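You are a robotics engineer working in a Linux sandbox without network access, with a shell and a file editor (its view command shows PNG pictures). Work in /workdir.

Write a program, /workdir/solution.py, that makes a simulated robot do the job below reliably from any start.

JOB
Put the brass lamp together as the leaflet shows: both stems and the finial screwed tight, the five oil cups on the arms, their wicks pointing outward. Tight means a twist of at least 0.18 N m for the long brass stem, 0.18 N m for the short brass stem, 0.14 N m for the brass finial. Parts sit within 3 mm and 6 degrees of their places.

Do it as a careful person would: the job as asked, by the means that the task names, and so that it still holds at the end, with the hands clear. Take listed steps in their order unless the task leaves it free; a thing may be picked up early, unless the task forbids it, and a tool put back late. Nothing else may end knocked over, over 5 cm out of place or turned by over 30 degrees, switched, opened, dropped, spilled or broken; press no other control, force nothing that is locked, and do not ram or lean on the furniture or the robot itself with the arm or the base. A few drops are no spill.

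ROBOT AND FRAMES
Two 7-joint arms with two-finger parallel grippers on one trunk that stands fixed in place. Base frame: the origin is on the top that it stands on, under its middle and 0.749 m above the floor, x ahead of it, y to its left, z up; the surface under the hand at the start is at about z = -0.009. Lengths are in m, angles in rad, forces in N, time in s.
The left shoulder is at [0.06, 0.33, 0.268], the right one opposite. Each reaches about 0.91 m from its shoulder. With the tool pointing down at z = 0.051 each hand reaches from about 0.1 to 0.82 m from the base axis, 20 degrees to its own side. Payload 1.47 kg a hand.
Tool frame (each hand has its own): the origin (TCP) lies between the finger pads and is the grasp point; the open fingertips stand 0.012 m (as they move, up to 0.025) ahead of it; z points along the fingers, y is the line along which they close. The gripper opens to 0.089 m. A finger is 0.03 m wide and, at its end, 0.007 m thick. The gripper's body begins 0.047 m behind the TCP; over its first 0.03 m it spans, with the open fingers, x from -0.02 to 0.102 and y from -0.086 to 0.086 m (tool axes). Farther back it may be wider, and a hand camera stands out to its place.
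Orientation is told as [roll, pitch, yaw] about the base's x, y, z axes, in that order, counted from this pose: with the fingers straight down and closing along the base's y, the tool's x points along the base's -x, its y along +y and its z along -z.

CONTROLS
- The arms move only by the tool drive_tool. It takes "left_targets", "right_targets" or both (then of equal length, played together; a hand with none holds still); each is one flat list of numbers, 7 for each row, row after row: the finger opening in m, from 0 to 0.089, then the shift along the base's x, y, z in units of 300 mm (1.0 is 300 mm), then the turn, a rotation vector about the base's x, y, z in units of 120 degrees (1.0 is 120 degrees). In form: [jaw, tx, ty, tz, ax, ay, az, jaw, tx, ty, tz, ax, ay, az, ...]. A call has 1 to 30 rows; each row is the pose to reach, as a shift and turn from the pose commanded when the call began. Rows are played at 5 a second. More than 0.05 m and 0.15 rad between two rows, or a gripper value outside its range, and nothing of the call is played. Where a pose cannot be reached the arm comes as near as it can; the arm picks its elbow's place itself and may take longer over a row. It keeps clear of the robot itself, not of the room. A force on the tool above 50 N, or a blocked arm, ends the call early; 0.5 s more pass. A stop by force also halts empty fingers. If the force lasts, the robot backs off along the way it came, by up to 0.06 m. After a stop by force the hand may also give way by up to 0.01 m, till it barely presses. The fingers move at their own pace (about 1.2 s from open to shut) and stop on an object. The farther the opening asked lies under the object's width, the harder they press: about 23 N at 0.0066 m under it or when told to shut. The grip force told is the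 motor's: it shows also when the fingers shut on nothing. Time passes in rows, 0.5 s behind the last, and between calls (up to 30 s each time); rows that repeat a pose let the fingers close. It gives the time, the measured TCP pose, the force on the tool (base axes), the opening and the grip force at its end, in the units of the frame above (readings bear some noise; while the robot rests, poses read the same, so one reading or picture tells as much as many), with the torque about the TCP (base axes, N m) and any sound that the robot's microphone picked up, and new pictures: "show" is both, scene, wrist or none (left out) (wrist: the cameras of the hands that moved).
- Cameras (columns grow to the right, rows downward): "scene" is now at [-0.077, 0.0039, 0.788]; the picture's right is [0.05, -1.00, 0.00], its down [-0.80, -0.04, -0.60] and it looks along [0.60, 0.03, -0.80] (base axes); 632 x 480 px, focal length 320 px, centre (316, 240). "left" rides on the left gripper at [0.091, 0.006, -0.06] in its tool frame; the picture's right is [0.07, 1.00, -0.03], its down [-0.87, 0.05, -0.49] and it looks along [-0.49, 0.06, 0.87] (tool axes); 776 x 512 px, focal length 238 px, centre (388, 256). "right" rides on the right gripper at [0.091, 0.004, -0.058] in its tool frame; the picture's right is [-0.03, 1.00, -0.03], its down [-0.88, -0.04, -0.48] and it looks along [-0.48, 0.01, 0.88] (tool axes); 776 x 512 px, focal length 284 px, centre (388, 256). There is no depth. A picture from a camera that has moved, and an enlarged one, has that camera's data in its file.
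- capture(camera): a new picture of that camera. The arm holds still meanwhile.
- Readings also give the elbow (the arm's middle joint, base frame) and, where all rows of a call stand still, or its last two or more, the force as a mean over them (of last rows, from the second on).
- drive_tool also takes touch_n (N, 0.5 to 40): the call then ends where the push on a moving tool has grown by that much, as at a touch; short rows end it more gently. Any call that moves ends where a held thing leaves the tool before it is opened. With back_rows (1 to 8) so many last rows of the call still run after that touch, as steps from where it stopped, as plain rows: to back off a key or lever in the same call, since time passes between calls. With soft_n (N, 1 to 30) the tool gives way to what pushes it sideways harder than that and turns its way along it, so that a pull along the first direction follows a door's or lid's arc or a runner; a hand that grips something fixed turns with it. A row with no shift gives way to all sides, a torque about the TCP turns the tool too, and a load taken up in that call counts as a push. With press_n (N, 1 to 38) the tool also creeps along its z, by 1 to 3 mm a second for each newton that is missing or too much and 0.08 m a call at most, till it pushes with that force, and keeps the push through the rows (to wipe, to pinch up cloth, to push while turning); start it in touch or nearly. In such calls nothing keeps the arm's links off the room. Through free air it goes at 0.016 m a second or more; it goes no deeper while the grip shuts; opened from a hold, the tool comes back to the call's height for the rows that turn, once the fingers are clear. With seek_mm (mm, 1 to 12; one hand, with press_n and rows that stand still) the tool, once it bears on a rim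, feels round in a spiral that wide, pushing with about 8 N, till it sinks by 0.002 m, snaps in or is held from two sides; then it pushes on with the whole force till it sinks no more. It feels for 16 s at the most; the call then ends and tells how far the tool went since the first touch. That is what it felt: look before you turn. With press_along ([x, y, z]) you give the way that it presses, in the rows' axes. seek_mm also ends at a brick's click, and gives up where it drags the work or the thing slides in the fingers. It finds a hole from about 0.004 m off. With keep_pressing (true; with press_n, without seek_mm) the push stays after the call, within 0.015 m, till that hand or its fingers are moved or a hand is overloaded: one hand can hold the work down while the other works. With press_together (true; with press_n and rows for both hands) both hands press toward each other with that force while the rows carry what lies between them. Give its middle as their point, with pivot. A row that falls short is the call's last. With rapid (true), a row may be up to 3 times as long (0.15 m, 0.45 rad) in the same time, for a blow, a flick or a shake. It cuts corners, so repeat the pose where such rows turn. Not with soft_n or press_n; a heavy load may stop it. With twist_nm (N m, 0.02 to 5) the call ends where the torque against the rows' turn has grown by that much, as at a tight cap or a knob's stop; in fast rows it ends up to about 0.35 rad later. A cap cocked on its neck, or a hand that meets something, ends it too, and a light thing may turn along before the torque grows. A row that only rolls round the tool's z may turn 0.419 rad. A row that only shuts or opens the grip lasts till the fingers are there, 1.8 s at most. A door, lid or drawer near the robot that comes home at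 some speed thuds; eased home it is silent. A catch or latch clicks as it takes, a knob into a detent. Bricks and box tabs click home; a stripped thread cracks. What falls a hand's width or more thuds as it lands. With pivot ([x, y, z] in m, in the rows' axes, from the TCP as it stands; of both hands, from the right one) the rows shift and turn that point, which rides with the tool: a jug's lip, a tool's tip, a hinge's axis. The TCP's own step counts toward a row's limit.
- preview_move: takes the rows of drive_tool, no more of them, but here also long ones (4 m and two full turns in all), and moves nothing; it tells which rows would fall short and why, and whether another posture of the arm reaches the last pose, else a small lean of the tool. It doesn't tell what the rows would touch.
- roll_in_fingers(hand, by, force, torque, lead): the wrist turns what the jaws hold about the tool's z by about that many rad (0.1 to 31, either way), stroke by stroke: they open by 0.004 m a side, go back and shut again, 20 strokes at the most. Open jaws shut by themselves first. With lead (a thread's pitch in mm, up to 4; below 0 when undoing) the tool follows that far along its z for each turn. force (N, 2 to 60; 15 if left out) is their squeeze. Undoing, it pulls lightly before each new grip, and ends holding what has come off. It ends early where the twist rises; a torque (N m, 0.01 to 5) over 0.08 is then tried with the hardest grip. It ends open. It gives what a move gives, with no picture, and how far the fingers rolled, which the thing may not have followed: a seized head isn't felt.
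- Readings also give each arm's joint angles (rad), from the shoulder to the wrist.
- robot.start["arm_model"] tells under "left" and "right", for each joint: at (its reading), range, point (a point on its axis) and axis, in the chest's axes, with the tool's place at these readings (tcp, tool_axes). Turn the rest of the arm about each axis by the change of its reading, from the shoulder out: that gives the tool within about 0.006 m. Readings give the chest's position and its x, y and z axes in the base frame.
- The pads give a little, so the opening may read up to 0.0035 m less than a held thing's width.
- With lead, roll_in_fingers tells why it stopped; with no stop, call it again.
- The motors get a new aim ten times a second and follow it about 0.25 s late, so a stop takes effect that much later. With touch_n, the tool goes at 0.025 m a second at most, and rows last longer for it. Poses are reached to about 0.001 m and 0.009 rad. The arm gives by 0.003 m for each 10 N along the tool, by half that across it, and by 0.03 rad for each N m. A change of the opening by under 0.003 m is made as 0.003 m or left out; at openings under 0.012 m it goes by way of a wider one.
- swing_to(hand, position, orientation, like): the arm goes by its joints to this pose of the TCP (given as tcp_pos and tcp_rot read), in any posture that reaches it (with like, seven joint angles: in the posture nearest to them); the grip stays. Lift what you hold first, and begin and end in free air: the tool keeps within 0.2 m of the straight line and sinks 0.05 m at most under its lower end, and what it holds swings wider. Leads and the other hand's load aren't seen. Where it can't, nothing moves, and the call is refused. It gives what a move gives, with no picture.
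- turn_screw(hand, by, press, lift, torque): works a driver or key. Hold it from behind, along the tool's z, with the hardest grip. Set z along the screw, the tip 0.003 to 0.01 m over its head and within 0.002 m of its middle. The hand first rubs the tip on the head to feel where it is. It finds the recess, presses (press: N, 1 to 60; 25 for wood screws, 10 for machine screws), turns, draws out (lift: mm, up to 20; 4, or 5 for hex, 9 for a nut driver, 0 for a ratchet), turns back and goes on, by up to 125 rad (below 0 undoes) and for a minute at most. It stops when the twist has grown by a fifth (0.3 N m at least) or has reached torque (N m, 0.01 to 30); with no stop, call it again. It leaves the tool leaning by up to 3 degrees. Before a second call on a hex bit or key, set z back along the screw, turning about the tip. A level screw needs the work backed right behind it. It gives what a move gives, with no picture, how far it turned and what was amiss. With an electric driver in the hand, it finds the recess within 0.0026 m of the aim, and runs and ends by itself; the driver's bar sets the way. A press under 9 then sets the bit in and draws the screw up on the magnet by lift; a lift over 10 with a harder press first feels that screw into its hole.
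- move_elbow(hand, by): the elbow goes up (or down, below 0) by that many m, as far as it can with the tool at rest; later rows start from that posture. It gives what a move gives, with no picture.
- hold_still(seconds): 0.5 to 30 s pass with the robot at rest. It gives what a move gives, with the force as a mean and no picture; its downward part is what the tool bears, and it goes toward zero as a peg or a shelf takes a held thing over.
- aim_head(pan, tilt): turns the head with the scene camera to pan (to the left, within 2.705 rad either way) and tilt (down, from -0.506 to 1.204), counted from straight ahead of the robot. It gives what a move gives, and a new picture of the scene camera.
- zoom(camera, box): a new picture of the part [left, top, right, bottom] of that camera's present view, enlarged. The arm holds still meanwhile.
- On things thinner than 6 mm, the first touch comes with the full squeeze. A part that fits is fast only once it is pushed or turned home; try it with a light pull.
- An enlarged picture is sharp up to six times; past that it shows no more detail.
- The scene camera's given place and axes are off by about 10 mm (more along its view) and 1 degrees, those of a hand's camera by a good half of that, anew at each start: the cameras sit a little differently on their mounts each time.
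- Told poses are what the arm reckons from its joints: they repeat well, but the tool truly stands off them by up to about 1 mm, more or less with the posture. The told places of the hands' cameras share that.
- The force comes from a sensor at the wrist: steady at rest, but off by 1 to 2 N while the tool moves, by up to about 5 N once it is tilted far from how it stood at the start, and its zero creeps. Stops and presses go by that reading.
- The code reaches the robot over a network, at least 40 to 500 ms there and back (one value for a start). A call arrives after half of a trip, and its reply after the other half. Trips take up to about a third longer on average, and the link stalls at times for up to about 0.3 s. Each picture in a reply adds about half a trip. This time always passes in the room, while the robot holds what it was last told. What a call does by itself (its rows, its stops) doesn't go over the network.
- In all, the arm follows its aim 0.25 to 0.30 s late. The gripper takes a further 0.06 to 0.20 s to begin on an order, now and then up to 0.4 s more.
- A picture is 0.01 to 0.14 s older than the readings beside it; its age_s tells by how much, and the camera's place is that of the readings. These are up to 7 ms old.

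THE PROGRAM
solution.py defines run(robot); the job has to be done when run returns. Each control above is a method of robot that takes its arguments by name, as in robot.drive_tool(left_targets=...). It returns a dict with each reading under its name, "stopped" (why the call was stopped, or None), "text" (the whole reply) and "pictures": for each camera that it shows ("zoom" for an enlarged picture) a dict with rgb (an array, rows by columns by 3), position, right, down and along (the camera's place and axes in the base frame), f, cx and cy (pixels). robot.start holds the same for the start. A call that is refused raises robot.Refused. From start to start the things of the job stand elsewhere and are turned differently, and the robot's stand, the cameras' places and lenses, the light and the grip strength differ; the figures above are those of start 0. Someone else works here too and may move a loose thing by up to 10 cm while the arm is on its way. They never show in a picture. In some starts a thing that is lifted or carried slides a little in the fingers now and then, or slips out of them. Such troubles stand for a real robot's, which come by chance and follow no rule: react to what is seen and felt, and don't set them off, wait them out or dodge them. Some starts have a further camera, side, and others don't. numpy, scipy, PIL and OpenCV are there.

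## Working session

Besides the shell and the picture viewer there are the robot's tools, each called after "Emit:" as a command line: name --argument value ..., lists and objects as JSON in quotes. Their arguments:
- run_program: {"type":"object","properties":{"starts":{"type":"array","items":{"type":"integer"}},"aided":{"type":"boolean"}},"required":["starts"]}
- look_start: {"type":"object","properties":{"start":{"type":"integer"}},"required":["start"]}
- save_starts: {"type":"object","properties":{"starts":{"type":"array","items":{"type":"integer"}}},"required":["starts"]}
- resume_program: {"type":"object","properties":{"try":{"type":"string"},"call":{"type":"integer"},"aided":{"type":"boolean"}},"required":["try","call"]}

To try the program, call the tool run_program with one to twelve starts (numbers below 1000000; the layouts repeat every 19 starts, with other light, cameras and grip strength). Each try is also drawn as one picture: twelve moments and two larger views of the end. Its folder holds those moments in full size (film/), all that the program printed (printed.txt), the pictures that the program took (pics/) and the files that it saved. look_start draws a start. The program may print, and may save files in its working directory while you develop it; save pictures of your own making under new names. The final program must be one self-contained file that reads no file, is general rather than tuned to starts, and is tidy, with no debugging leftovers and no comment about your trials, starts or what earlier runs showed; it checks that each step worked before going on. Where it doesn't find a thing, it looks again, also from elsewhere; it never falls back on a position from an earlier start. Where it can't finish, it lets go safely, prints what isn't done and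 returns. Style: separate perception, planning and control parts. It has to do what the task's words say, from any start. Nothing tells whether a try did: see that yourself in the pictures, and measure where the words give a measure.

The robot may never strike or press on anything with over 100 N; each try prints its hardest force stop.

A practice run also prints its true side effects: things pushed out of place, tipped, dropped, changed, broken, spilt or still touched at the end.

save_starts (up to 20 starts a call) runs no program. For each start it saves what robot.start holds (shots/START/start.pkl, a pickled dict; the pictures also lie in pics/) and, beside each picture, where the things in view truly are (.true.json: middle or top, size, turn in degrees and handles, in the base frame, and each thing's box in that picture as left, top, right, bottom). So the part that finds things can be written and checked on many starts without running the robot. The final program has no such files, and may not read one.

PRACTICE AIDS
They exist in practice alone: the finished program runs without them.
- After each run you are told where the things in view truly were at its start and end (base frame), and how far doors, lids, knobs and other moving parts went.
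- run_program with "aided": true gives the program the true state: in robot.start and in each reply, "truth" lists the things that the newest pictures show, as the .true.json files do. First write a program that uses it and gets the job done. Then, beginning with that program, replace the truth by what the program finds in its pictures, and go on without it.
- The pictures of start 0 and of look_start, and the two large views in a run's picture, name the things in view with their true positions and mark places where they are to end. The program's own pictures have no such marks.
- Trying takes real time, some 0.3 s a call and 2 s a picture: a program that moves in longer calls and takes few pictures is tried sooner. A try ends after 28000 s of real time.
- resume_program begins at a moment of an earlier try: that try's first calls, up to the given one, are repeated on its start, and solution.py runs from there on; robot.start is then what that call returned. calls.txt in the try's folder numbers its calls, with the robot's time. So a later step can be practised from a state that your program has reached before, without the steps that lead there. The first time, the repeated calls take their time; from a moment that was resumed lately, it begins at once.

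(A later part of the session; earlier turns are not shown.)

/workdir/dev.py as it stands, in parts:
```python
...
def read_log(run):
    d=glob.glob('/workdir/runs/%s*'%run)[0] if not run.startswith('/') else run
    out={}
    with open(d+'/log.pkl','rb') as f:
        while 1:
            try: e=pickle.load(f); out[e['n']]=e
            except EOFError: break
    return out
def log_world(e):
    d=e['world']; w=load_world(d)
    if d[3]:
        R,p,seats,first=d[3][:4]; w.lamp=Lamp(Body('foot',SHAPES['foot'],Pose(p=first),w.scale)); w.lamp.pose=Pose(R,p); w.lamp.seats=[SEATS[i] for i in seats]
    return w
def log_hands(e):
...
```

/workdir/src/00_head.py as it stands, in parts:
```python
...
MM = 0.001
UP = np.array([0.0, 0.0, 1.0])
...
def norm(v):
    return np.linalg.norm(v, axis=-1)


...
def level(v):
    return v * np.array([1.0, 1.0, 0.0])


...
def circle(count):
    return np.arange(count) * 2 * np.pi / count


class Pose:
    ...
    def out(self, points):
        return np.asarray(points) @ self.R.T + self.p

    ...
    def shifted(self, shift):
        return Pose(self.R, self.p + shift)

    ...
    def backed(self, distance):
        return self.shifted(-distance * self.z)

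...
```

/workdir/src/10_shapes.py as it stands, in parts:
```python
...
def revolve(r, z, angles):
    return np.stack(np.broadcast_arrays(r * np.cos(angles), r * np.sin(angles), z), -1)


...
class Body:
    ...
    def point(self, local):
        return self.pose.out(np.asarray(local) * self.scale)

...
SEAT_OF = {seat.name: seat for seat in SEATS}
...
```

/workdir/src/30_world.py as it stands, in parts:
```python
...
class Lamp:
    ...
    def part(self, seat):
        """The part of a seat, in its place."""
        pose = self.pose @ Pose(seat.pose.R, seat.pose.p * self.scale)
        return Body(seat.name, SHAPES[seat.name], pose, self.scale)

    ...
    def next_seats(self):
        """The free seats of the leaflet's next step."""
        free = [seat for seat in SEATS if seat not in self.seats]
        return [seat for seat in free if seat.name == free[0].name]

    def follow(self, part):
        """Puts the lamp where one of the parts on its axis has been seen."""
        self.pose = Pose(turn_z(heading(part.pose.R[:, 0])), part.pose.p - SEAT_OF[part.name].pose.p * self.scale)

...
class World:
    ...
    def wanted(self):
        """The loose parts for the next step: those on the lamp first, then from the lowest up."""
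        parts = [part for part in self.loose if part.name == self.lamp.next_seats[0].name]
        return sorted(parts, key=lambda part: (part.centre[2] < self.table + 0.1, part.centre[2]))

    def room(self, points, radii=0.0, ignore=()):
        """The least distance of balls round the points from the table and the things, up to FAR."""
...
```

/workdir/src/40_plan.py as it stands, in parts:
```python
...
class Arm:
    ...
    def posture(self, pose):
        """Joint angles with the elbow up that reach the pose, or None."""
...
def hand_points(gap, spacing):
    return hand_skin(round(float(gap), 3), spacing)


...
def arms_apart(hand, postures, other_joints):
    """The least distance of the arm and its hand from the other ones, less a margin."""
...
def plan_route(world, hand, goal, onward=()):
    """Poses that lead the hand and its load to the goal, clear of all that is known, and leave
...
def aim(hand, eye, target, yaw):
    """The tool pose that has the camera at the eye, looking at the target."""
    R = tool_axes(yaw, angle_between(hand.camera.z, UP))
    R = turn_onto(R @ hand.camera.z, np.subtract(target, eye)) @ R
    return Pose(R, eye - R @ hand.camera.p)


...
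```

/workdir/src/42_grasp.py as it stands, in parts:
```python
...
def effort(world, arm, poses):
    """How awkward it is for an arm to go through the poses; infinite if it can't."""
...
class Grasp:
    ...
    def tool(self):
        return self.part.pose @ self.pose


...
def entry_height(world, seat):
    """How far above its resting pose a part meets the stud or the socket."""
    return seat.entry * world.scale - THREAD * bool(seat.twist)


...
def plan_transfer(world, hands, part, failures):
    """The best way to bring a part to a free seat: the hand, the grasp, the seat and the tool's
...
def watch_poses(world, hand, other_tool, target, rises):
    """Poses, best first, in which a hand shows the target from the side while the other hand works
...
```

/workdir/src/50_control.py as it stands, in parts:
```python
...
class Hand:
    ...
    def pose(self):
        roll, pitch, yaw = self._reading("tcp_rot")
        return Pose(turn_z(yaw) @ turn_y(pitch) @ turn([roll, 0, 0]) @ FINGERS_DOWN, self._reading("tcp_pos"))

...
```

```bash
cd /workdir && cat src/50_control.py src/60_job.py
```

```text
# ======================================================================================
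# Control
# ======================================================================================


class Link:
    """The robot and its newest readings."""

    def __init__(self, robot):
        self.robot, self.readings = robot, dict(robot.start)

    def call(self, control, **arguments):
        try:
            reply = getattr(self.robot, control)(**arguments)
        except self.robot.Refused as refusal:
            raise Setback(f"{control} was refused: {refusal}") from refusal
        self.readings.update(reply)
        return reply


class Hand:
    """One arm with its gripper and its camera. The load is a body in the tool frame."""

    WIDEST = 0.088

    def __init__(self, link, name):
        self.link, self.name, self.lens = link, name, Lens()
        self.arm = Arm(link.readings, name)
        self.side = np.sign(self.arm.shoulder[1])
        self.home = Pose(tool_axes(0), (0.46, 0.36 * self.side, 0.32))
        self.jaw, self.load, self.other = min(self.gap, self.WIDEST), None, None
        picture = link.readings["pictures"].get(name) or link.call("capture", camera=name)["pictures"][name]
        self.wide = View(picture, self.lens, [])
        self.told_camera = self.pose.inverse() @ self.wide.told

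    def _reading(self, key):
        return np.array(self.link.readings[f"{self.name}_{key}"], float)

    @property
    def pose(self):
        roll, pitch, yaw = self._reading("tcp_rot")
        return Pose(turn_z(yaw) @ turn_y(pitch) @ turn([roll, 0, 0]) @ FINGERS_DOWN, self._reading("tcp_pos"))

    @property
    def joints(self):
        return self._reading("joint angles")

    @property
    def force(self):
        return self._reading("force")

    @property
    def torque(self):
        return self._reading("wrist_torque")

    @property
    def gap(self):
        return float(self._reading("finger_gap"))

    @property
    def camera(self):
        """The camera's pose in the tool frame."""
        return self.told_camera @ self.lens.mount

    def _drive(self, shifts, spins, **options):
        """Plays rows of shifts and turns. Tells why the robot stopped short, or None."""
        rows = np.column_stack([[self.jaw] * len(shifts), np.divide(shifts, 0.3), np.degrees(spins) / 120])
        reply = self.link.call("drive_tool", **{f"{self.name}_targets": rows.ravel().tolist()}, **options)
        return reply["stopped"]

    def follow(self, poses, **options):
        """Drives through the poses, one a row. The arm's aim goes in steps of a millimetre and
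        half a degree, so nothing finer is asked of it."""
        for first in range(0, len(poses), 30):
            start, rows = self.pose, poses[first:first + 30]
            spins = np.array([turn_between(start, pose) for pose in rows])
            stopped = self._drive([(pose.p - start.p).round(3) for pose in rows],
                                  spins * (norm(spins) > 0.008)[:, None], **options)
            if stopped:
                return stopped
        return None

    def move(self, goal, stride=45 * MM, **options):
        return self.follow(straight(self.pose, goal, stride), **options)

    def roll(self, angle, sink=0.0, rate=0.4, **options):
        """Turns about the tool's axis, by the rate in each row, and goes along that axis."""
        count = int(abs(angle) / rate) + 1
        steps = np.outer(np.arange(1, count + 1) / count, self.pose.z)
        return self._drive(steps * sink, steps * angle, **options)

    @property
    def free_roll(self):
        """How far the wrist can roll back and on."""
        return np.sort((self.arm.limits[6] + (0.1, -0.1) - self.joints[6]) * (self.arm.axes[6] @ self.arm.tool.z))

    def open(self, opening):
        self.jaw, self.load = min(opening, self.WIDEST), None
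        self.follow([self.pose])

    def grip(self, width):
        """Shuts the fingers with their full force on something of this width. Tells if it is there."""
        self.jaw = max(width - 16 * MM, 0)
        self.follow([self.pose])
        return self.holds and abs(self.gap - width) < 7 * MM

    @property
    def holds(self):
        return self.gap > self.jaw + 3 * MM

    def untwist(self, world):
        """The elbow wanders as the tool is driven about; in free air, this brings it back up."""
        posture = self.arm.posture(self.pose)
        if posture is None or np.abs(posture - self.joints).max() < 0.3:
            return
        postures, points = np.linspace(self.joints, posture, 7), moving_points(self)
        room = min(world.room(self.arm.forward(joints)[0].out(points)) for joints in postures)
        if room > 15 * MM and arm_room(world, self, postures) > 5 * MM:
            with contextlib.suppress(Setback):
                self.link.call("swing_to", hand=self.name, position=self.pose.p.tolist(),
                               orientation=self._reading("tcp_rot").tolist(), like=posture.tolist())

    def travel(self, world, goal, onward=()):
        """Goes to the goal through free air. False, and no move, if there is no way."""
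        self.untwist(world)
        route = plan_route(world, self, goal, onward)
        if route is None:
            return False
        stopped = self.follow(route)
        if stopped or norm(self.pose.p - goal.p) > 10 * MM:
            raise Setback(f"the {self.name} hand did not get there: {stopped}")
        return True

    def faces(self, target):
        """Whether the target is near enough and within the camera's picture."""
        camera = self.pose @ self.camera
        return norm(target - camera.p) < 0.5 and self.wide.holds(self.wide.pixels(target, camera), 10)

    def look(self, target=None, radius=None):
        """A new view: the whole picture, or the ball of that radius round the target, enlarged."""
        if target is None:
            picture = self.link.call("capture", camera=self.name)["pictures"][self.name]
        else:
            ball = target + radius * unit(list(itertools.product((-1, 0, 1), repeat=3)))
            pixels = self.wide.pixels(ball, self.pose @ self.camera)
            box = np.r_[pixels.min(0).clip(0, self.wide.size - 41), pixels.max(0).clip(40, self.wide.size - 1)]
            picture = self.link.call("zoom", camera=self.name, box=box.round().tolist())["pictures"]["zoom"]
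        blockers = [Body("hand", jaw_shape(round(hand.gap, 3)), hand.pose) for hand in (self, self.other)]
        return View(picture, self.lens, [*blockers, Body("hand", WRIST, self.other.pose)])
# ======================================================================================
# Job
# ======================================================================================


class Assembly:
    """The steps of the leaflet. Each one checks its result and raises a setback if that is amiss."""

    PATIENCE = 14

    def __init__(self, robot):
        link = Link(robot)
        self.world, self.hands = World(), [Hand(link, name) for name in HANDS]
        self.hands[0].other, self.hands[1].other = self.hands[::-1]
        self.surveys, self.failures, self.done = 0, [], False

    # ---- getting about and looking ----

    def go(self, hand, goal, onward=()):
        """Travels to the goal; if there is no way, first the other hand and then this one go home."""
        for mover in (None, hand.other, hand):
            if mover:
                mover.travel(self.world, mover.home)
            if hand.travel(self.world, goal, onward):
                return
        raise Setback(f"the {hand.name} hand finds no way")

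    def go_home(self):
        for hand in self.hands:
            if not hand.travel(self.world, hand.home):
                hand.move(hand.pose.shifted(max(hand.home.p[2] - hand.pose.p[2], 0) * UP), touch_n=8)
        for hand in self.hands:
            if norm(hand.pose.p - hand.home.p) > 10 * MM:
                self.go(hand, hand.home)

    def views_of(self, target, radius):
        return [hand.look(target, radius) for hand in self.hands if hand.faces(target)]

    def post_watch(self, hand, other_tool, target, rises=(0.26, 0.5)):
        """Brings a hand to where its camera shows the target from another side than the other hand's."""
        for pose in watch_poses(self.world, hand, other_tool, target, rises)[:6]:
            if hand.travel(self.world, pose):
                return hand.open(hand.WIDEST)
        return self.go(hand, hand.home)

    def side_views(self, body, rises=(0.5, 0.8)):
        """Views of a body from two sides."""
        for hand in self.hands:
            self.post_watch(hand, hand.other.pose, body.centre, rises)
        return self.views_of(body.centre, body.radius + 40 * MM)

    def survey(self):
        """Looks over the whole table with both hands, each time from another height."""
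        lift, views = (0, 70 * MM, 30 * MM)[self.surveys % 3], []
        self.surveys += 1
        self.go_home()
        for hand in self.hands:
            hand.jaw = hand.WIDEST
            for pose in survey_poses(hand, lift):
                if self.world.room(pose.out(moving_points(hand))) > 20 * MM and hand.travel(self.world, pose):
                    views.append(hand.look())
            self.go(hand, hand.home)
        read_table(self.world, views)
        note("survey", lacking=str(dict(self.world.lacking)))

    def check_lamp(self):
        whole = self.world.lamp.whole
        views = self.views_of(whole.centre, whole.radius + 10 * MM)
        if not locate_lamp(self.world, views):
            locate_lamp(self.world, [hand.look() for hand in self.hands])

    def check_part(self, hand, part):
        """Looks closely at a loose part. It is forgotten if it is not there."""
        world = self.world
        world.loose.remove(part)
        seen = locate_part(part, [hand.look(part.centre, part.radius + 25 * MM)], world.bodies)
        note("look", hand, seen, moved=seen.centre - part.centre)
        if seen.support < SURE:
            raise Setback(f"the {part.name} is no longer where it was")
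        part.pose = seen.pose
        world.loose.append(part)

    # ---- taking a part ----

    def take(self, hand, grasp):
        world, part, planned = self.world, grasp.part, grasp.tool
        hand.jaw = grasp.opening
        self.go(hand, planned.backed(APPROACH), [planned, planned.shifted(LIFT * UP)])
        self.check_part(hand, part)
        change = norm(grasp.tool.p - planned.p) + 0.05 * norm(turn_between(planned, grasp.tool))
        if change > 15 * MM or change > 4 * MM and pick_cost(world, hand, grasp) == np.inf:
            raise Setback(f"the {part.name} has shifted")
        world.loose.remove(part)
        above = grasp.tool.backed(APPROACH)
        hand.follow(straight(hand.pose, above, 4 * MM) + straight(above, grasp.tool, 4 * MM), touch_n=5)
        short = (grasp.tool.p - hand.pose.p) @ grasp.tool.z
        note("down", hand, short=short)
        if short > 4 * MM or not hand.grip(grasp.width):
            note("missed", hand, width=grasp.width)
            self.let_go(hand, grasp.opening)
            raise Setback(f"the fingers missed the {part.name}")
        note("grip", hand, width=grasp.width)
        hand.load = part.at(hand.pose.inverse() @ part.pose)
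        hand.move(hand.pose.shifted(LIFT * UP), 8 * MM)
        self.check_load(hand, [hand.look(hand.pose.out(hand.load.centre), part.radius + 10 * MM)])

    def check_load(self, hand, views):
        """The part in a hand, as the views show it."""
        if not hand.holds:
            raise Setback(f"the {hand.load.name} has slipped out")
        part = locate_load(hand.pose, hand.load, views, self.world.parts)
        note("load", hand, part, moved=(hand.pose.inverse() @ part.pose).p - hand.load.pose.p)
        if part.support < DOUBTFUL:
            raise Setback(f"the {part.name} is not seen in the fingers")
        hand.load = part.at(hand.pose.inverse() @ part.pose)
        return part

    def let_go(self, hand, opening):
        hand.open(opening)
        hand.move(hand.pose.backed(APPROACH), 12 * MM)

    def lay_down(self, hand):
        """Puts the load on a free spot, lying so that it can be taken anew."""
        for tool in itertools.islice(laying_poses(self.world, hand), 8):
            if hand.travel(self.world, tool.shifted(LIFT * UP), [tool]):
                hand.move(tool, 4 * MM, touch_n=3)
                part = hand.load.at(hand.pose @ hand.load.pose)
                self.let_go(hand, hand.gap + 12 * MM)
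                self.world.loose.append(part)
                return self.check_part(hand, part)
        raise Setback(f"there is no room to lay the {hand.load.name} down")

    # ---- putting it in its place ----

    def measure_load(self, hand, seat):
        """The pose of a load near its seat, and the pose in which it would rest there."""
        views = self.views_of(hand.pose.out(hand.load.pose.p), max(hand.load.radius + 5 * MM, 45 * MM))
        part = self.check_load(hand, views)
        if not measure_joint(self.world, views, seat, part):
            self.check_lamp()
            if not measure_joint(self.world, views, seat, part):
                raise Setback(f"the place of the {seat.name} is not in sight")
        hand.load = part.at(hand.pose.inverse() @ part.pose)
        rest = resting_pose(self.world, seat, part.pose.R)
        note("joint", hand, part, off=part.pose.p - rest.p, turn=np.degrees(turn_between(rest, part.pose)) / 1e3)
        return part.pose, rest

    def insert(self, hand, seat):
        """Lines the load up with its stud or socket, by the views of both hands, and lets it down.
        A part with a thread is down when it is felt to bear on that."""
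        entry, slack, misses, touched = entry_height(self.world, seat), 0.5 * MM, 0, False
        for _ in range(20):
            pose, rest = self.measure_load(hand, seat)
            height, aside = (pose.p - rest.p)[2], norm(level(pose.p - rest.p))
            entered = aside < np.interp(entry - height, (0.5 * MM, 4 * MM), (0.8 * MM, 2 * MM), left=0)
            if entered and (height < 1.5 * MM or seat.twist and touched):
                return
            if entered:
                hand.move(rest.shifted(height * UP) @ hand.load.pose.inverse())
                touched = hand.move(hand.pose.shifted(-height * UP), MM, touch_n=6)
                continue
            if height < entry + 1.5 * MM:
                hand.move(hand.pose.shifted((entry + 4 * MM - height) * UP), 5 * MM)
                misses, slack = misses + 1, 0.5 * MM
            over = rest.shifted(revolve(0.5 * MM * (misses > 1), entry + 4 * MM, 2.4 * misses))
            if max(norm((over.p - pose.p) * (1, 1, 0.3)), 0.04 * norm(turn_between(over, pose))) > slack:
                hand.move(over @ hand.load.pose.inverse(), 8 * MM)
                slack, touched = min(slack + 0.12 * MM, MM), False
            else:
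                touched = hand.move(hand.pose.shifted(-height * UP), 1.3 * MM, touch_n=3)
        raise Setback(f"the {seat.name} does not go into its place")

    def confirm(self, seat, part):
        """Measures how a part that no hand holds sits on the lamp. It is forgotten if it is not there."""
        views = self.views_of(part.centre, part.radius + 15 * MM)
        Fit({part: HELD}, views, self.world.lamp.parts()).run(5, 3)
        seen = measure_joint(self.world, views, seat, part)
        rest = self.world.lamp.part(seat).pose
        note("confirm", None, part, off=part.pose.p - rest.p, turn=np.degrees(turn_between(rest, part.pose)) / 1e3)
        if not seen:
            self.world.loose.remove(part)
            raise Setback(f"the {seat.name} is not seen in its place")

    def draw_near(self, hand):
        """Slides a far lamp, which the hand holds, within easy reach."""
        shift = plan_drawing_near(self.world, self.hands)
        if norm(shift):
            start = hand.pose
            hand.move(start.shifted(shift), 3 * MM, touch_n=16)
            self.world.lamp.pose = self.world.lamp.pose.shifted(level(hand.pose.p - start.p))
            note("drawn", hand, shift=shift)

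    def mount(self, hand, grasp, seat, tool):
        """Takes a part and puts it in its place."""
        world, part = self.world, grasp.part
        note("plan", hand, kind=part.name + str(grasp.kind[1:]), place=np.multiply(grasp.kind[0].place, MM))
        joint = world.lamp.part(seat).point(seat.entry * UP)
        self.post_watch(hand.other, tool.shifted(entry_height(world, seat) * UP), joint)
        self.take(hand, grasp)
        self.check_lamp()
        opening = grasp.width + 10 * MM
        _, seat, tool = plan_placing(world, hand, hand.load, opening, near=tool)
        if seat is None:
            raise Setback(f"the {part.name} can't be put in place as it is held")
        above = tool.shifted((entry_height(world, seat) + HOVER) * UP)
        self.go(hand, above, [tool])
        try:
            self.insert(hand, seat)
        except Setback:
            hand.move(hand.pose.shifted((above.p - hand.pose.p) * UP), 5 * MM)
            raise
        if part.name == "dish":
            self.draw_near(hand)
        part.pose = hand.pose @ hand.load.pose
        world.loose.append(part)
        self.let_go(hand, opening)
        self.confirm(seat, part)

    # ---- screwing ----

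    def screw(self, seat, part):
        """Screws down a part that stands on its stud."""
        world = self.world
        options = {hand: screwing_poses(world, hand, part) for hand in self.hands}
        hand = min(self.hands, key=lambda hand: options[hand][0][0] + norm(hand.pose.p - part.centre))
        width = 2 * norm(level(part.local(part.skin(3 * MM)))).max() * part.scale
        self.post_watch(hand.other, options[hand][0][1], part.pose.p)
        hand.jaw = width + 30 * MM
        if not any(cost < np.inf and hand.travel(world, pose.backed(HOVER), [pose]) for cost, pose in options[hand]):
            raise Setback(f"no hand gets over the {seat.name}")
        self.confirm(seat, part)
        above, first_roll = hand.pose, hand.free_roll[0]
        height = screwing_poses(world, hand, part)[0][1].p[2]
        hand.jaw = width + 14 * MM
        try:
            hand.move(Pose(turn_onto(above.z, -UP) @ above.R, level(world.lamp.pose.p) + height * UP), 4 * MM,
                      touch_n=5)
            tight = self.run_down(hand, width) and self.tighten(hand, seat, width)
        finally:
            hand.open(width + 30 * MM)
            hand.move(hand.pose.shifted((above.p - hand.pose.p) * UP), 12 * MM)
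            hand.roll(hand.free_roll[0] - first_roll)
        part.pose = world.lamp.part(seat).pose.shifted(MM * UP)
        self.confirm(seat, part)
        if not (tight and world.lamp.bears(seat, part)):
            raise Setback(f"the {seat.name} is not screwed tight")

    def run_down(self, hand, width):
        """Turns the part between the fingers, stroke by stroke. Tells whether the twist rose."""
        for _ in range(8):
            hand.roll(hand.free_roll[0])
            hand.grip(width)
            free, angle = hand.torque, hand.free_roll[1]
            stopped = hand.roll(angle, round(angle / (2 * np.pi) * PITCH, 3), twist_nm=0.1)
            note("rolled", hand, twist=(hand.torque - free) / 1e3, angle=angle / 1e3)
            note("height", None, self.world.wanted[0]) if hand.other.look(hand.pose.p, 0.04) else 0
            hand.open(width + 10 * MM)
            if stopped:
                return True
        return False

    def tighten(self, hand, seat, width):
        """Turns on slowly till the wrist feels well over the twist that makes the part tight.
        The pads alone would slip on a stem, so there the palm presses on its stud as well."""
        hand.roll(min(hand.free_roll[1] - 2.5, 0))
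        stem = seat.name != "finial"
        if stem:
            hand.move(hand.pose.shifted(-10 * MM * UP), 1.3 * MM, touch_n=3)
        for margin in (1.8, 1.5, 1.2) if stem else (1.4, 1.2, 1.1):
            free = hand.torque
            hand.grip(width)
            stopped = hand.roll(0.7, rate=0.05, twist_nm=margin * seat.twist, **{"press_n": 14} if stem else {})
            note("tight", hand, twist=(hand.torque - free) / 1e3, margin=margin / 1e3)
            hand.open(width + 10 * MM)
            if stopped and "torque" in stopped:
                return True
        return False

    # ---- the whole job ----

    def inspect(self):
        """Looks at the finished lamp from two sides. A cup that is amiss counts as loose again."""
        world, lamp = self.world, self.world.lamp
        views = self.side_views(lamp.part(SEAT_OF["wheel"]))
        for seat in [seat for seat in lamp.seats if seat.name == "cup"]:
            lamp.seats = [other for other in lamp.seats if other is not seat]
            cup = lamp.part(seat)
            Fit({cup: HELD}, views, lamp.parts()).run(4, 2)
            seen = measure_joint(world, views, seat, cup)
            rest = lamp.part(seat).pose
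            note("inspect", None, cup, off=cup.pose.p - rest.p, turn=np.degrees(turn_between(rest, cup.pose)) / 1e3)
            if seen and lamp.bears(seat, cup):
                lamp.seats.append(seat)
            elif seen:
                world.loose.append(cup)
        self.done = not lamp.next_seats

    def advance(self):
        """Does the next thing that the lamp needs."""
        world, lamp = self.world, self.world.lamp
        for hand in self.hands:
            if hand.load and hand.holds:
                return self.lay_down(hand)
            hand.load = None
        if lamp and not lamp.next_seats:
            return self.inspect()
        if not lamp or not world.wanted:
            return self.survey()
        for seat, part in itertools.product(lamp.next_seats, world.wanted):
            if lamp.bears(seat, part, seat.entry * bool(seat.twist)):
                if seat.twist:
                    self.screw(seat, part)
                if seat.name == "wheel":
                    lamp.follow(part)
                world.loose.remove(part)
                return lamp.seats.append(seat)
        for part in world.wanted:
            if plan := plan_transfer(world, self.hands, part, self.failures):
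                self.failures.append((plan[0], plan[1].tool))
                self.mount(*plan)
                return self.failures.clear()
            if plan := plan_shifting(world, self.hands, part, self.failures):
                self.failures.append((plan[0], plan[1].tool))
                note("shift", plan[0], kind=plan[1].part.name + str(plan[1].kind[1:]))
                return self.take(*plan)
        world.loose.remove(part)
        raise Setback(f"there is no way to take the {part.name}")

    def work(self):
        """Goes on till the lamp is done or one step has failed too often."""
        tries = Counter()
        while not self.done and max(tries.values(), default=0) < self.PATIENCE:
            tries[len(self.world.lamp.seats) if self.world.lamp else 0] += 1
            try:
                self.advance()
            except Setback as setback:
                print(f"Setback: {setback}.")
                note("SETBACK", why=str(setback))


def run(robot):
    job = Assembly(robot)
    job.work()
    job.go_home()
```

```bash
cd /workdir && cat exp/dbg.py build.sh ed.py nt.sh sl.py; cat dev.py | head -150
```

```text
import pickle,time,traceback
np.set_printoptions(precision=2,suppress=True,linewidth=250)
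_J=[]; _TRUTH=[]; _N=[0]
_KEY={'foot':'foot','dish':'dish','collar':'collar','wheel':'wheel','cup':'oil cup','long stem':'long','short stem':'short','finial':'finial','lamp':'foot'}
def note(tag,hand=None,part=None,**k):
    r=_J[0].hands[0].link.readings; o='%4d %5.0f %-7s'%(_N[0],r['time'],tag)
    if hand: o+=' %s p%s F%s g%.1f/%.0f'%(hand.name[0],(hand.pose.p*1e3).round(1),hand.force.round(1),hand.gap*1e3,r[hand.name+'_grip_force'])
    if part:
        o+=' <%s s%.2f t%.1f'%(part.name,part.support,np.degrees(part.pose.tilt))
        c=[t for t in _TRUTH if _KEY[part.name] in t['name']]
        if c:
            t=min(c,key=lambda t:norm(t['centre']-part.centre)); o+=' T%s t%d y%d'%((np.array(t['centre'])*1e3).round().astype(int),t['tilt'],t['yaw'])
            if part.shape.round: o+=' e%s'%((part.centre-t['centre'])*1e3).round(1)
        o+='>'
    for a,v in k.items(): o+=' %s=%s'%(a,v[:70] if isinstance(v,str) else v if v is None else np.round(np.multiply(v,1e3),2))
    say(o)
def say(*a):
    with open('notes.txt','a') as f: print(*a,file=f)
def dump_world(w):
    def kind(b): return len(b.shape.solids) if b.name=='tray' else b.shape.solids[0][0].profile/MM if b.name=='clutter' else None
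    return w.table,w.scale,[[(b.name,kind(b),b.pose.R,b.pose.p,b.scale) for b in L] for L in (w.fixtures,w.loose)],w.lamp and (w.lamp.pose.R,w.lamp.pose.p,[SEATS.index(s) for s in w.lamp.seats],w.lamp.first_place)
def _state():
    j=_J[0]
    return dict(world=dump_world(j.world),readings={k:v for k,v in j.hands[0].link.readings.items() if k not in('pictures',)},hands=[dict(jaw=h.jaw,mount=(h.lens.mount.R,h.lens.mount.p),wood=h.lens.wood,told=(h.told_camera.R,h.told_camera.p),f=h.wide.f,load=h.load and (h.load.name,h.load.pose.R,h.load.pose.p)) for h in j.hands])
_init=Assembly.__init__
def _i(s,r): _init(s,r); _J.append(s)
Assembly.__init__=_i
_call=Link.call
def _c(s,control,**a):
    r=_call(s,control,**a); _N[0]+=1
    if r.get('truth') and r.get('pictures'): _TRUTH[:]=r['truth']+[t for t in _TRUTH if t['name'] not in [u['name'] for u in r['truth']]]
    extra=[x for x in r['text'].split('\n') if not x.startswith(('left_','right_','chest','time','head','stops so far')) and 'joints allow' not in x and x.strip()]
    if extra and control not in ('zoom','capture'): say('      #',_N[0],control,' | '.join(x.split('; the commanded')[0] for x in extra)[:200])
    if control in('zoom','capture') and _J:
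        p=dict(list(r['pictures'].values())[0]); p['rgb']=cv2.imencode('.png',p['rgb'])[1]
        with open('log.pkl','ab') as f: pickle.dump(dict(n=_N[0],cam=a['camera'],pic=p,**_state()),f)
    return r
Link.call=_c
#!/bin/bash
# usage: build.sh [extra files]
cd /workdir; python - "$@" <<'P'
import glob,sys
open('solution.py','w').write('\n\n\n'.join(open(f).read().strip('\n') for f in sorted(glob.glob('src/*.py'))+sys.argv[1:])+'\n')
P
python -c "compile(open('solution.py').read(),'s','exec')"; wc -l solution.py
def sub(f,a,b):
    f='/workdir/src/'+f if '/' not in f else f
    s=open(f).read(); assert s.count(a)==1,(f,a,s.count(a)); open(f,'w').write(s.replace(a,b))
def between(f,a,b,new):
    """replace from the start of a up to the start of b (None: the end)"""
    f='/workdir/src/'+f if '/' not in f else f
    s=open(f).read(); assert s.count(a)==1,(f,a,s.count(a)); i=s.index(a); j=s.index(b,i+1) if b else len(s); open(f,'w').write(s[:i]+new+s[j:])
#!/bin/bash
# nt.sh run from to : compact notes
awk -v a=$2 -v b=$3 '{n=($1=="#")?$2:$1} n>=a&&n<=b' /workdir/runs/$1/notes.txt | grep -v -E "${4:- load }" | sed -E 's/ +/ /g; s/\[ /[/g; s/ \]/]/g; s/drive_tool stopped in//; s/\((left|right) hand\): the//; s/force on the tool changed by as much as was asked/touch/; s/torque grew by the amount asked/twist/' | cut -c1-190
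from dev import *
import os
if os.path.exists('tmp/v.png'): os.remove('tmp/v.png')
L=read_log(sys.argv[1]); ns=[]
for a in sys.argv[2].split(','):
    x=a.split('-'); ns+=range(int(x[0]),int(x[-1])+1)
show_log(L,ns,*map(int,sys.argv[3:]))
import glob,sys,pickle,time
sys.path.insert(0,'/workdir')
from tools_truth import *
for _f in sorted(glob.glob('/workdir/src/*.py')): exec(compile(open(_f).read(),_f,'exec'))
np.set_printoptions(precision=4,suppress=True,linewidth=200)
def overlay(view,bodies,crop=None,size=400,camera=None,pad=1.15):
    """crop round the first body, outline points drawn"""
    camera=camera or view.camera
    if crop is False: M=np.array([[1.,0,0],[0,1,0]]); wh=tuple(view.size)
    else:
        P,rad=crop or (bodies[0].centre,bodies[0].radius*pad)
        c=view.pixels(P); k=size/2/(rad/view.pixel_size(P)); M=np.array([[k,0,size/2-k*c[0]],[0,k,size/2-k*c[1]]]); wh=(size,size)
    im=cv2.warpAffine(view.rgb,M,wh,flags=cv2.INTER_CUBIC)
    for b in bodies:
        r=b.shape.outline(b.local(camera.p),max(view.pixel_size(b.centre)/M[0,0]*4,.3*MM)); P=b.point(r[:,:3]); ok=view.sees(P,[o for o in bodies if o is not b],camera)
        for (u,v),s in zip(view.pixels(P[ok],camera)@M[:,:2].T+M[:,2],r[ok,6]):
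            if 0<=u<wh[0]-1 and 0<=v<wh[1]-1: im[int(v+.5),int(u+.5)]=(0,255,255) if s else (0,255,0)
    return im
def rectify(view,origin,ex,ey,xr,yr,k=3,grid=10,camera=None,gain=1):
    """picture on a plane; xr, yr in mm; k px per mm; y runs up"""
    X,Y=np.meshgrid(np.arange(xr[0],xr[1],1/k),np.arange(yr[1],yr[0],-1/k))
    P=origin+X[...,None]*MM*ex+Y[...,None]*MM*ey
    im=cv2.remap(view.rgb,view.pixels(P,camera).astype(np.float32),None,cv2.INTER_CUBIC)
    if gain!=1: im=(255*(im/255.)**(1/gain)).astype(np.uint8)
    for x in range(-(-xr[0]//grid)*grid,xr[1],grid):
        u=int(round((x-xr[0])*k)); im[::4,u]=(0,255,255); 
        if x%(2*grid)==0: cv2.putText(im,str(x),(u+1,10),0,.35,(255,0,255),1)
    for y in range(-(-yr[0]//grid)*grid+grid,yr[1],grid):
        v=int(round((yr[1]-y)*k)); im[v,::4]=(0,255,255); 
        if y%(2*grid)==0: cv2.putText(im,str(y),(1,v-1),0,.35,(255,0,255),1)
    return im
SURVEYS={int(d.split('start')[1].split('/')[0]):d for d in sorted(glob.glob('/workdir/runs/01[46]_start*/data.pkl'))}
def survey(n):
    S=pickle.load(open(SURVEYS[n],'rb')); L={h:Lens() for h in HANDS}; views=[]; T=[]
    for s in S:
        a,b=Pose(s['pose'][1],s['pose'][0]),Pose(s['other'][1],s['other'][0])
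        views.append(View(s['cam'],L[s['h']],[Body('hand',jaw_shape(.088),a),Body('hand',jaw_shape(.088),b),Body('hand',WRIST,b)]))
        for t in s['truth']:
            if not any(o['name']==t['name'] and norm(np.subtract(o['centre'],t['centre']))<.004 for o in T): T.append(t)
    return views,T

def tt(T,name): return [t for t in T if name in t['name']]
def rough(n):
    V,T=survey(n); w=World(); w.table,w.scale,M=pickle.load(open('/workdir/tmp/rough.pkl','rb'))[n]
    for v,(R,p,wood) in zip(V,M): v.lens.mount,v.lens.wood=Pose(R,p),wood
    return V,T,w
KEY={'foot':'foot','dish':'dish','collar':'collar','wheel':'wheel','cup':'oil cup','long stem':'long','short stem':'short','finial':'finial'}
def tcentre(b): return b.point([5.3*MM,0,15*MM]) if b.name=='cup' else b.centre
def compare(bodies,T):
    out=[]
    for b in bodies:
        c=tt(T,KEY[b.name])
        if not c: out.append(b.name+' ?'); continue
        t=min(c,key=lambda t:norm(t['centre']-b.centre)); e=(tcentre(b)-t['centre'])*1e3
        if b.name=='wheel': e=min([(b.point(turn_z(a)@b.shape.centre)-t['centre'])*1e3 for a in circle(5)],key=norm)
        dt=np.degrees(b.pose.tilt)-t['tilt']
        out.append('%s %.1f/%.0f'%(b.name[:3],norm(e),dt)+(' !!%s'%e.round(1) if norm(e)>2.5 or abs(dt)>4 else ''))
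    return ' '.join(out)
def dump_world(w):
    def kind(b): return len(b.shape.solids) if b.name=='tray' else b.shape.solids[0][0].profile/MM if b.name=='clutter' else None
    return w.table,w.scale,[[(b.name,kind(b),b.pose.R,b.pose.p,b.scale) for b in L] for L in (w.fixtures,w.loose)]
def load_world(d):
    if isinstance(d,int): d=pickle.load(open('/workdir/tmp/world%d.pkl'%d,'rb'))
    def shape(n,k): return Shape(TRAY,RACK if k==6 else PEGS) if n=='tray' else Shape(Lathe(*k)) if n=='clutter' else LEAFLET_STAND if n=='leaflet' else SHAPES[n]
    w=World(); w.table,w.scale=d[:2]
    w.fixtures,w.loose=[[Body(n,shape(n,k),Pose(R,p),s) for n,k,R,p,s in L] for L in d[2][:2]]
    return w
def fake_hands(n):
    import types
    link=Link(types.SimpleNamespace(start=start(n%57))); L,R=hands=[Hand(link,h) for h in HANDS]; L.other,R.other=R,L
    return hands
def note(*a,**k): pass
def read_log(run):
    d=glob.glob('/workdir/runs/%s*'%run)[0] if not run.startswith('/') else run
    out={}
    with open(d+'/log.pkl','rb') as f:
        while 1:
            try: e=pickle.load(f); out[e['n']]=e
            except EOFError: break
    return out
def log_world(e):
    d=e['world']; w=load_world(d)
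    if d[3]:
        R,p,seats,first=d[3][:4]; w.lamp=Lamp(Body('foot',SHAPES['foot'],Pose(p=first),w.scale)); w.lamp.pose=Pose(R,p); w.lamp.seats=[SEATS[i] for i in seats]
    return w
def log_hands(e):
    import types
    link=Link(types.SimpleNamespace(start=start(0))); L,R=H=[Hand(link,h) for h in HANDS]; L.other,R.other=R,L
    link.readings.update(e['readings'])
    for h,d in zip(H,e['hands']):
        h.arm=Arm(link.readings,h.name) if 'arm_model' in e['readings'] else h.arm
        h.jaw=d['jaw']; h.lens.mount=Pose(*d['mount']); h.lens.wood=d['wood']; h.told_camera=Pose(*d['told']); h.wide.f=d['f']
        h.load=d['load'] and Body(d['load'][0],SHAPES[d['load'][0]],Pose(*d['load'][1:]),e['world'][1])
    return H
def log_view(e):
    H=log_hands(e); h=H[HANDS.index(e['cam'])]; p=dict(e['pic']); p['rgb']=cv2.imdecode(p['rgb'],1)
    return View(p,h.lens,[Body('hand',jaw_shape(round(x.gap,3)),x.pose) for x in (h,h.other)]+[Body('hand',WRIST,h.other.pose)])
def log_loads(e): return [h.load.at(h.pose@h.load.pose) for h in log_hands(e) if h.load]
def show_log(L,ns,cols=4,size=400):
    ims=[]; ns=[n for n in ns if n in L]
    for n in ns:
        e=L[n]; v=log_view(e); w=log_world(e); k=size/max(v.size)
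        im=cv2.resize(v.rgb,None,fx=k,fy=k,interpolation=cv2.INTER_AREA); B=w.parts+log_loads(e)
        for b in B:
            if not v.holds(v.pixels(b.centre),-b.radius/abs(v.pixel_size(b.centre))): continue
            r=b.shape.outline(b.local(v.camera.p),max(abs(v.pixel_size(b.centre))/k*4,.3*MM)); P=b.point(r[:,:3]); ok=v.sees(P,[o for o in B if o is not b])
            for u,y in (v.pixels(P[ok])+.5)*k-.5: im[min(int(y+.5),im.shape[0]-1),min(int(u+.5),im.shape[1]-1)]=(0,255,255) if b in w.loose or b not in B[len(w.parts):] else (255,0,255)
        ims.append(im)
    sheet(ims,cols,(size,size*2//3),labels=['%d %s'%(n,L[n]['cam']) for n in ns])
def why(w,H,part,holds=None,seats=None):
    seats=seats or w.lamp.next_seats
    for h in H:
        ok={}; c=Counter()
        for g in grasps(part,holds or HOLDS[part.name]):
            t=tightness(w,hand_points(g.opening,3*MM),[g.tool],[part])
            if t==np.inf: c['tight']+=1; continue
            if g.kind in ok and part.name!='cup': continue
            if pick_cost(w,h,g)==np.inf: c['pick']+=1; continue
            c['picked']+=1; ok[g.kind if part.name!='cup' else g]=plan_placing(w,h,part.at(g.pose.inverse()),g.width+.01,[part])[0]
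        print(h.name,dict(c),'placeable',sum(v<np.inf for v in ok.values()),[(k[0].place[2],k[1],k[2]) for k in ok if isinstance(k,tuple)][:12])
def plan_view(w,centre,half=.15,size=500,extra=()):
    im=np.full((size,size,3),255,np.uint8); k=size/2/half
    P=[(b.skin(2*MM),(200,150,0) if b.shape.brass else (150,60,60)) for b in w.bodies if b.name!='leaflet']+[(p,(0,0,255)) for p in extra]
    A=np.vstack([np.c_[p,np.tile(c,(len(p),1))] for p,c in P]); A=A[np.argsort(A[:,2])]
    for x,y,z,*c in A:
        u,v=int(size/2-(y-centre[1])*k),int(size/2-(x-centre[0])*k)
        if 0<=u<size and 0<=v<size: im[v:v+3,u:u+3]=(np.array(c)*min(1.25,.5+(z-w.table)*25)).clip(0,255)
    return im
```

```bash
cd /workdir && ls runs | tail -8; ./nt.sh 019_start29 60 200 ' load |height|joint' | head -90
```

```text
018_start29
018_start4
018_start5
018_start6
019_start0
019_start13
019_start22
019_start29
 63 125 drawn r p[601.7 -19.6 72.1] F[-3.6 0.2 -1.5] g27.0/25 shift=[20. 0. 0.]
 67 127 confirm <dish s0.70 t0.1 T[602 -20 51] t0 y2 e[0. 0. -0.5]> off=[0.81 -0.27 0.62] turn=[-0.09 0.09 -60.05]
 67 127 plan r p[603.8 -20.1 117.5] F[-0.3 -0.3 -0.6] g37.2/0 kind=long stem(-70, 9) place=[0. 0. 27.]
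 71 136 look r p[515.1 -117.9 71.4] F[-0.3 0.1 0.] g44.5/0 <long stem s0.70 t88.9 T[518 -117 14] t89 y2 e[0.6 -0.7 0.4]> moved=[0.2 -0.31 -0.]
 72 139 down r p[531.7 -116.7 28.2] F[-0.4 0.3 -0.2] g44.5/0 short=-0.83
 73 141 grip r p[531.5 -116.8 28.4] F[-0.2 0.2 -0.2] g30.8/25 width=30.46
 # 95  row 11  touch
 101 166 confirm <long stem s0.77 t0.3 T[602 -20 109] t0 y-180 e[-0.3 0.1 -0.9]> off=[-0.56 -0.05 4.33] turn=[-0.1 0.23 -0.04]
 106 175 confirm <long stem s0.73 t0.3 T[602 -20 109] t0 y-180 e[-0.4 0.3 -0.8]> off=[-2.19 1.1 4.41] turn=[-0.31 -0.03 -0.04]
 110 185 rolled r p[604.7 -20.7 110.2] F[2.7 3.2 0.1] g30.4/25 twist=[0.09 -0.07 0.] angle=5.76
 115 196 rolled r p[603.8 -22. 108.8] F[0.8 -3.5 -0.7] g30.4/25 twist=[0.2 0.2 0.04] angle=5.42
 120 208 rolled r p[604. -22. 108.2] F[-1. -3. 3.6] g30.0/25 twist=[0.11 0.11 0.03] angle=5.41
 # 125  row 7  twist
 125 217 rolled r p[603.6 -20.3 106.8] F[-2.2 1.8 -0.3] g30.0/25 twist=[-0.11 0.08 -0.25] angle=5.42
 # 129  row 5  touch
 # 131  row 3  twist
 131 224 tight r p[604.7 -19.7 102.7] F[-0.7 0.3 -0.1] g30.0/25 twist=[0.01 -0.07 -0.22] margin=1.8
 137 229 confirm <long stem s0.71 t0.4 T[603 -20 105] t0 y167 e[0.2 -0.4 -0.7]> off=[-1.83 0.9 0.52] turn=[-0.12 0.34 0.]
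 137 229 SETBACK why=the long stem is not screwed tight
 142 233 confirm <long stem s0.68 t0.2 T[603 -20 105] t0 y167 e[0.1 -0. -0.8]> off=[-2.11 1.06 0.39] turn=[-0.22 0.06 0.]
 # 146  row 2  twist
 146 240 rolled r p[605.1 -21.1 106.4] F[-0.2 -0.1 -0.2] g30.0/25 twist=[0.11 0.04 -0.16] angle=5.75
 # 150  row 6  touch
 # 152  row 3  twist
 152 246 tight r p[605.2 -19.2 102.4] F[-1. 0.8 0.2] g30.0/25 twist=[-0.16 -0.02 -0.13] margin=1.8
 158 251 confirm <long stem s0.70 t0.3 T[603 -19 105] t0 y166 e[-0.4 -0.2 -0.6]> off=[-0.59 0.38 0.58] turn=[-0.26 0.02 0.]
 158 251 plan r p[605.9 -19.9 126.3] F[-0.1 0. -0.2] g60.4/0 kind=collar(0, 5.3) place=[0. 0. 7.]
 163 273 look r p[510.2 -371.9 73.] F[0.1 -0.3 0.] g54.3/0 <collar s0.86 t0.2 T[509 -372 10] t0 y-21 e[-0.3 -0.3 -0.1]> moved=[0.3 0.49 0.01]
 164 276 down r p[508.9 -372.5 28.] F[0. 0.1 -0.1] g54.3/0 short=-0.39
 165 278 grip r p[508.8 -372.5 28.2] F[-0.4 0.2 0.4] g40.7/25 width=40.67
 184 297 confirm <collar s0.78 t0.1 T[602 -20 130] t0 y-21 e[-0.3 0.4 -1.]> off=[-0.47 -0.51 -0.01] turn=[-0.07 0.07 0.]
 184 297 plan r p[602.4 -19.9 193.4] F[-0.1 0.3 -0.6] g50.5/0 kind=short stem(0, 14) place=[0. 0. 44.]
 190 315 look r p[542. -237.8 102.8] F[0.1 0.2 0.1] g39.1/0 <short stem s0.77 t0.5 T[541 -237 41] t0 y-138 e[0.7 -0. -0.6]> moved=[0.37 0.35 0.01]
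 191 319 down r p[540.5 -236.3 56.] F[-0.1 -0.1 0.] g39.1/0 short=-0.58
 192 320 grip r p[540.8 -236.4 56.3] F[0.2 -0.5 0.3] g25.1/25 width=25.54
```

```bash
cd /workdir && for s in 22 0 13 29; do echo == $s; grep SETBACK runs/019_start$s/notes.txt | sed -E 's/ +/ /g' | cut -c1-100 | uniq -f2 | head -12; done
```

```text
== 22
 169 284 SETBACK why=no hand gets over the short stem
== 0
 175 358 SETBACK why=no hand gets over the short stem
== 13
 323 620 SETBACK why=the finial is not screwed tight
 416 728 SETBACK why=the cup does not go into its place
 421 742 SETBACK why=the cup is no longer where it was
== 29
 137 229 SETBACK why=the long stem is not screwed tight
 216 341 SETBACK why=no hand gets over the short stem
```

```bash
cd /workdir && python sl.py 019_start29 100-101,105-106,136-137,157-158 4 400
```

```text
(no output)
```

View /workdir/tmp/v.png

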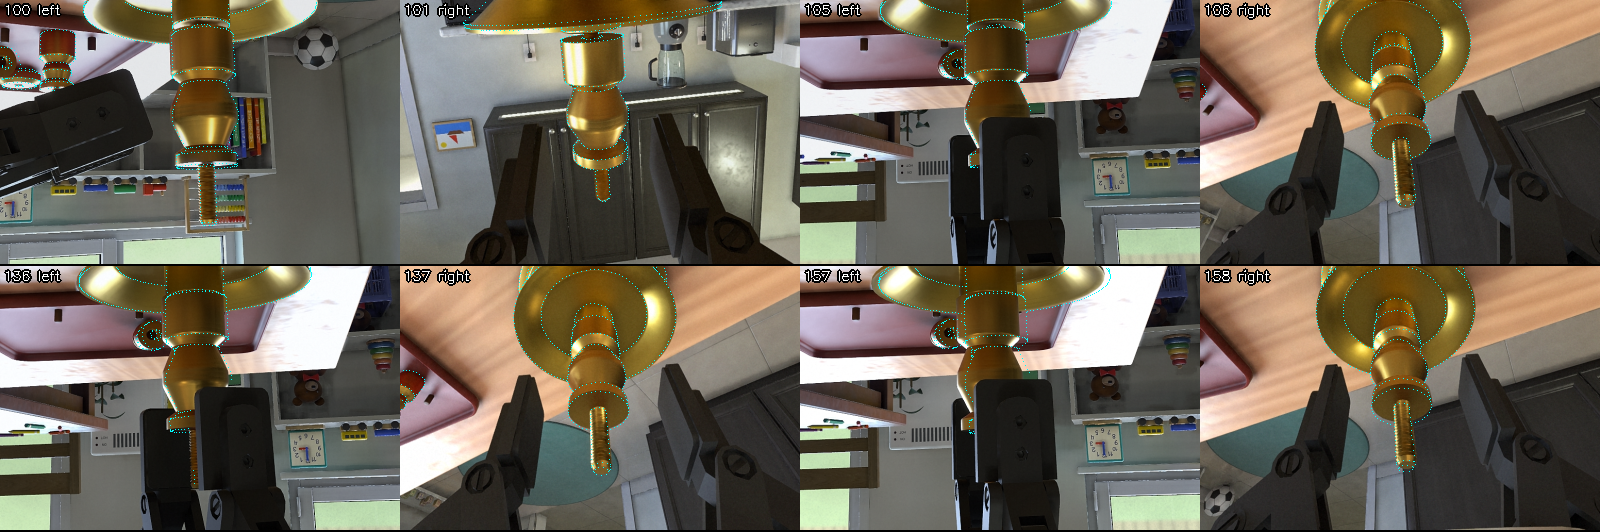

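```bash
cd /workdir && ./nt.sh 019_start13 235 330 ' load |height|joint|rolled' | head -40; cat > tmp/q2.py <<'E'
from dev import *
L=read_log(sys.argv[1]); 
for n in map(int,sys.argv[2:]):
    e=L[min(L,key=lambda k:abs(k-n))]; w=log_world(e); H=log_hands(e)
    worker=min(H,key=lambda h:norm(level(h.pose.p-w.lamp.pose.p))); hand=worker.other
    seat=w.lamp.next_seats[0]; target=w.lamp.part(seat).point(seat.entry*UP)
    print(e['n'],seat.name,worker.name,worker.pose.p,hand.pose.p,target)
    c=Counter()
    for bearing,rise,distance in itertools.product(circle(24),(.26,.5),(.3,.36)):
        way = revolve(np.cos(rise), np.sin(rise), bearing); eye=target+distance*way; pose=aim(hand,eye,target,bearing)
        if norm(pose.backed(0.2).p - hand.arm.shoulder) > 0.75: c['far']+=1; continue
        q=hand.arm.posture(pose)
        if q is None: c['ik']+=1; continue
        if effort(w,hand.arm,[pose])==np.inf: c['link']+=1; continue
        if w.room(pose.out(hand_points(hand.WIDEST,6*MM)))<.03: c['room']+=1; continue
        if arms_apart(hand,[q],worker.joints)<.02: c['apart']+=1; continue
        r=plan_route(w,hand,pose)
        c['ok' if r else 'noroute']+=1
        print(' ',int(np.degrees(bearing)),rise,distance,q.round(2),bool(r))
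    print(c)
E
python tmp/q2.py 019_start13 262
```

```text
 238 448 confirm <wheel s0.69 t0.2 T[601 89 194] t0 y-108> off=[0.61 -0.08 0.29] turn=[0.1 0.2 -89.84]
 238 448 plan l p[588.4 82. 257.1] F[0.4 0.7 -0.4] g56.8/0 kind=finial(-90, 6) place=[0. 0. 17.]
 247 477 look l p[591.2 -39.8 70.3] F[0. 0.7 -0.5] g41.6/0 <finial s0.77 t97.0 T[592 -31 7] t97 y-40 e[-0.4 -0.3 -0.6]> moved=[-0.12 -2.47 0.01]
 248 481 down l p[584.5 -37.6 26.8] F[0.2 0.7 -0.3] g41.6/0 short=0.34
 249 483 grip l p[584.4 -37.6 26.7] F[0.1 0.7 -0.3] g27.6/25 width=27.19
 # 264  row 8  touch
 268 504 confirm <finial s0.77 t0.4 T[595 91 241] t0 y-123 e[-0.5 -1.5 -0.8]> off=[-1.64 -2.48 8.73] turn=[0.21 0.4 134.7]
 273 516 confirm <finial s0.71 t0.3 T[595 91 241] t0 y-123 e[-0.3 -1.9 0.9]> off=[-0.42 -0.96 10.38] turn=[0.13 -0.41 134.93]
 # 312  row 9  twist
 # 317  row 9  twist
 317 614 tight l p[594.2 91. 231.7] F[0.6 1.5 -0.6] g27.2/25 twist=[-0.03 0.05 -0.13] margin=1.4
 323 620 confirm <finial s0.69 t0.3 T[595 91 233] t0 y34 e[-0.1 -2.4 0.5]> off=[-0.5 -1.07 2.06] turn=[0.27 -0.05 0.28]
 323 620 SETBACK why=the finial is not screwed tight
 328 624 confirm <finial s0.68 t0.2 T[595 91 233] t0 y34 e[-0. -2.7 0.4]> off=[-0.52 -1. 1.95] turn=[0.22 -0.03 0.3]
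261 finial left [0.5845 0.0776 0.2369] [ 0.4593 -0.3594  0.3207] [0.5948 0.0904 0.2151]
  255 0.5 0.36 [ 0.14 -0.1   0.07  1.84  0.52  1.14  1.98] True
  270 0.26 0.36 [-0.13  0.2   0.15  1.69  0.8   1.3   1.45] True
  270 0.5 0.3 [0.15 0.23 0.11 1.5  0.52 1.25 1.79] True
  270 0.5 0.36 [0.05 0.21 0.1  1.45 0.52 1.37 1.74] True
  285 0.26 0.3 [-0.02  0.59  0.19  1.16  0.69  1.49  1.45] True
  285 0.26 0.36 [-0.1   0.67  0.18  1.    0.67  1.62  1.45] True
  285 0.5 0.3 [0.14 0.58 0.13 0.98 0.48 1.55 1.64] True
  285 0.5 0.36 [0.06 0.69 0.13 0.71 0.48 1.73 1.64] True
Counter({'far': 53, 'apart': 31, 'ok': 8, 'ik': 4})
```

```bash
cd /workdir && cat > tmp/q3.py <<'E'
from dev import *
L=read_log('019_start13'); e=L[238]; w=log_world(e); H=log_hands(e)
wheel=w.wanted[0]; w.lamp.follow(wheel); w.loose.remove(wheel); w.lamp.seats.append(SEAT_OF['wheel'])
t=time.time(); hand,grasp,seat,tool=plan_transfer(w,H,w.wanted[0],[]); print(hand.name,tool.p,tool.z,tool.R[:,0],time.time()-t)
joint = w.lamp.part(seat).point(seat.entry * UP)
P=watch_poses(w,hand.other,tool.shifted(entry_height(w,seat)*UP),joint,(.26,.5)); print(len(P),hand.other.pose.p,hand.other.joints)
for p in P: 
    t=time.time(); print(p.p,bool(plan_route(w,hand.other,p)),time.time()-t, arms_apart(hand.other,[hand.other.arm.posture(p)],hand.joints))
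E
python tmp/q3.py; sed -n 238,247p runs/019_start13/calls.txt | cut -c1-150
```

```text
left [0.5852 0.0758 0.2224] [ 0.5736  0.8192 -0.    ] [-0. -0. -1.] 1.2853350639343262
8 [0.3377 0.0839 0.3296] [ 1.002 -0.129  0.258  2.08  -0.834  1.114 -1.422]
[ 0.6461 -0.0717  0.3595] True 0.2846040725708008 0.0204654543108847
[ 0.6543 -0.1     0.3148] True 0.30712413787841797 0.05442755516514958
[ 0.6693 -0.156   0.3302] True 0.283642053604126 0.11069209858927216
[ 0.6023 -0.0791  0.3595] True 0.1285417079925537 0.018085848137628285
[ 0.6023 -0.1318  0.3882] True 0.1684885025024414 0.07375992722004086
[ 0.6598 -0.1226  0.3882] True 0.1459493637084961 0.0768951306181429
[ 0.6029 -0.1665  0.3302] True 0.1321566104888916 0.09628153991486162
[ 0.5444 -0.1258  0.3882] True 0.17747974395751953 0.05529521196609803
238 448.6 s zoom
239 452.0 s swing_to
240 459.1 s drive_tool
241 463.8 s drive_tool
242 464.8 s drive_tool
243 466.2 s swing_to
244 468.0 s swing_to
245 471.6 s drive_tool
246 477.4 s drive_tool
247 477.7 s zoom
```

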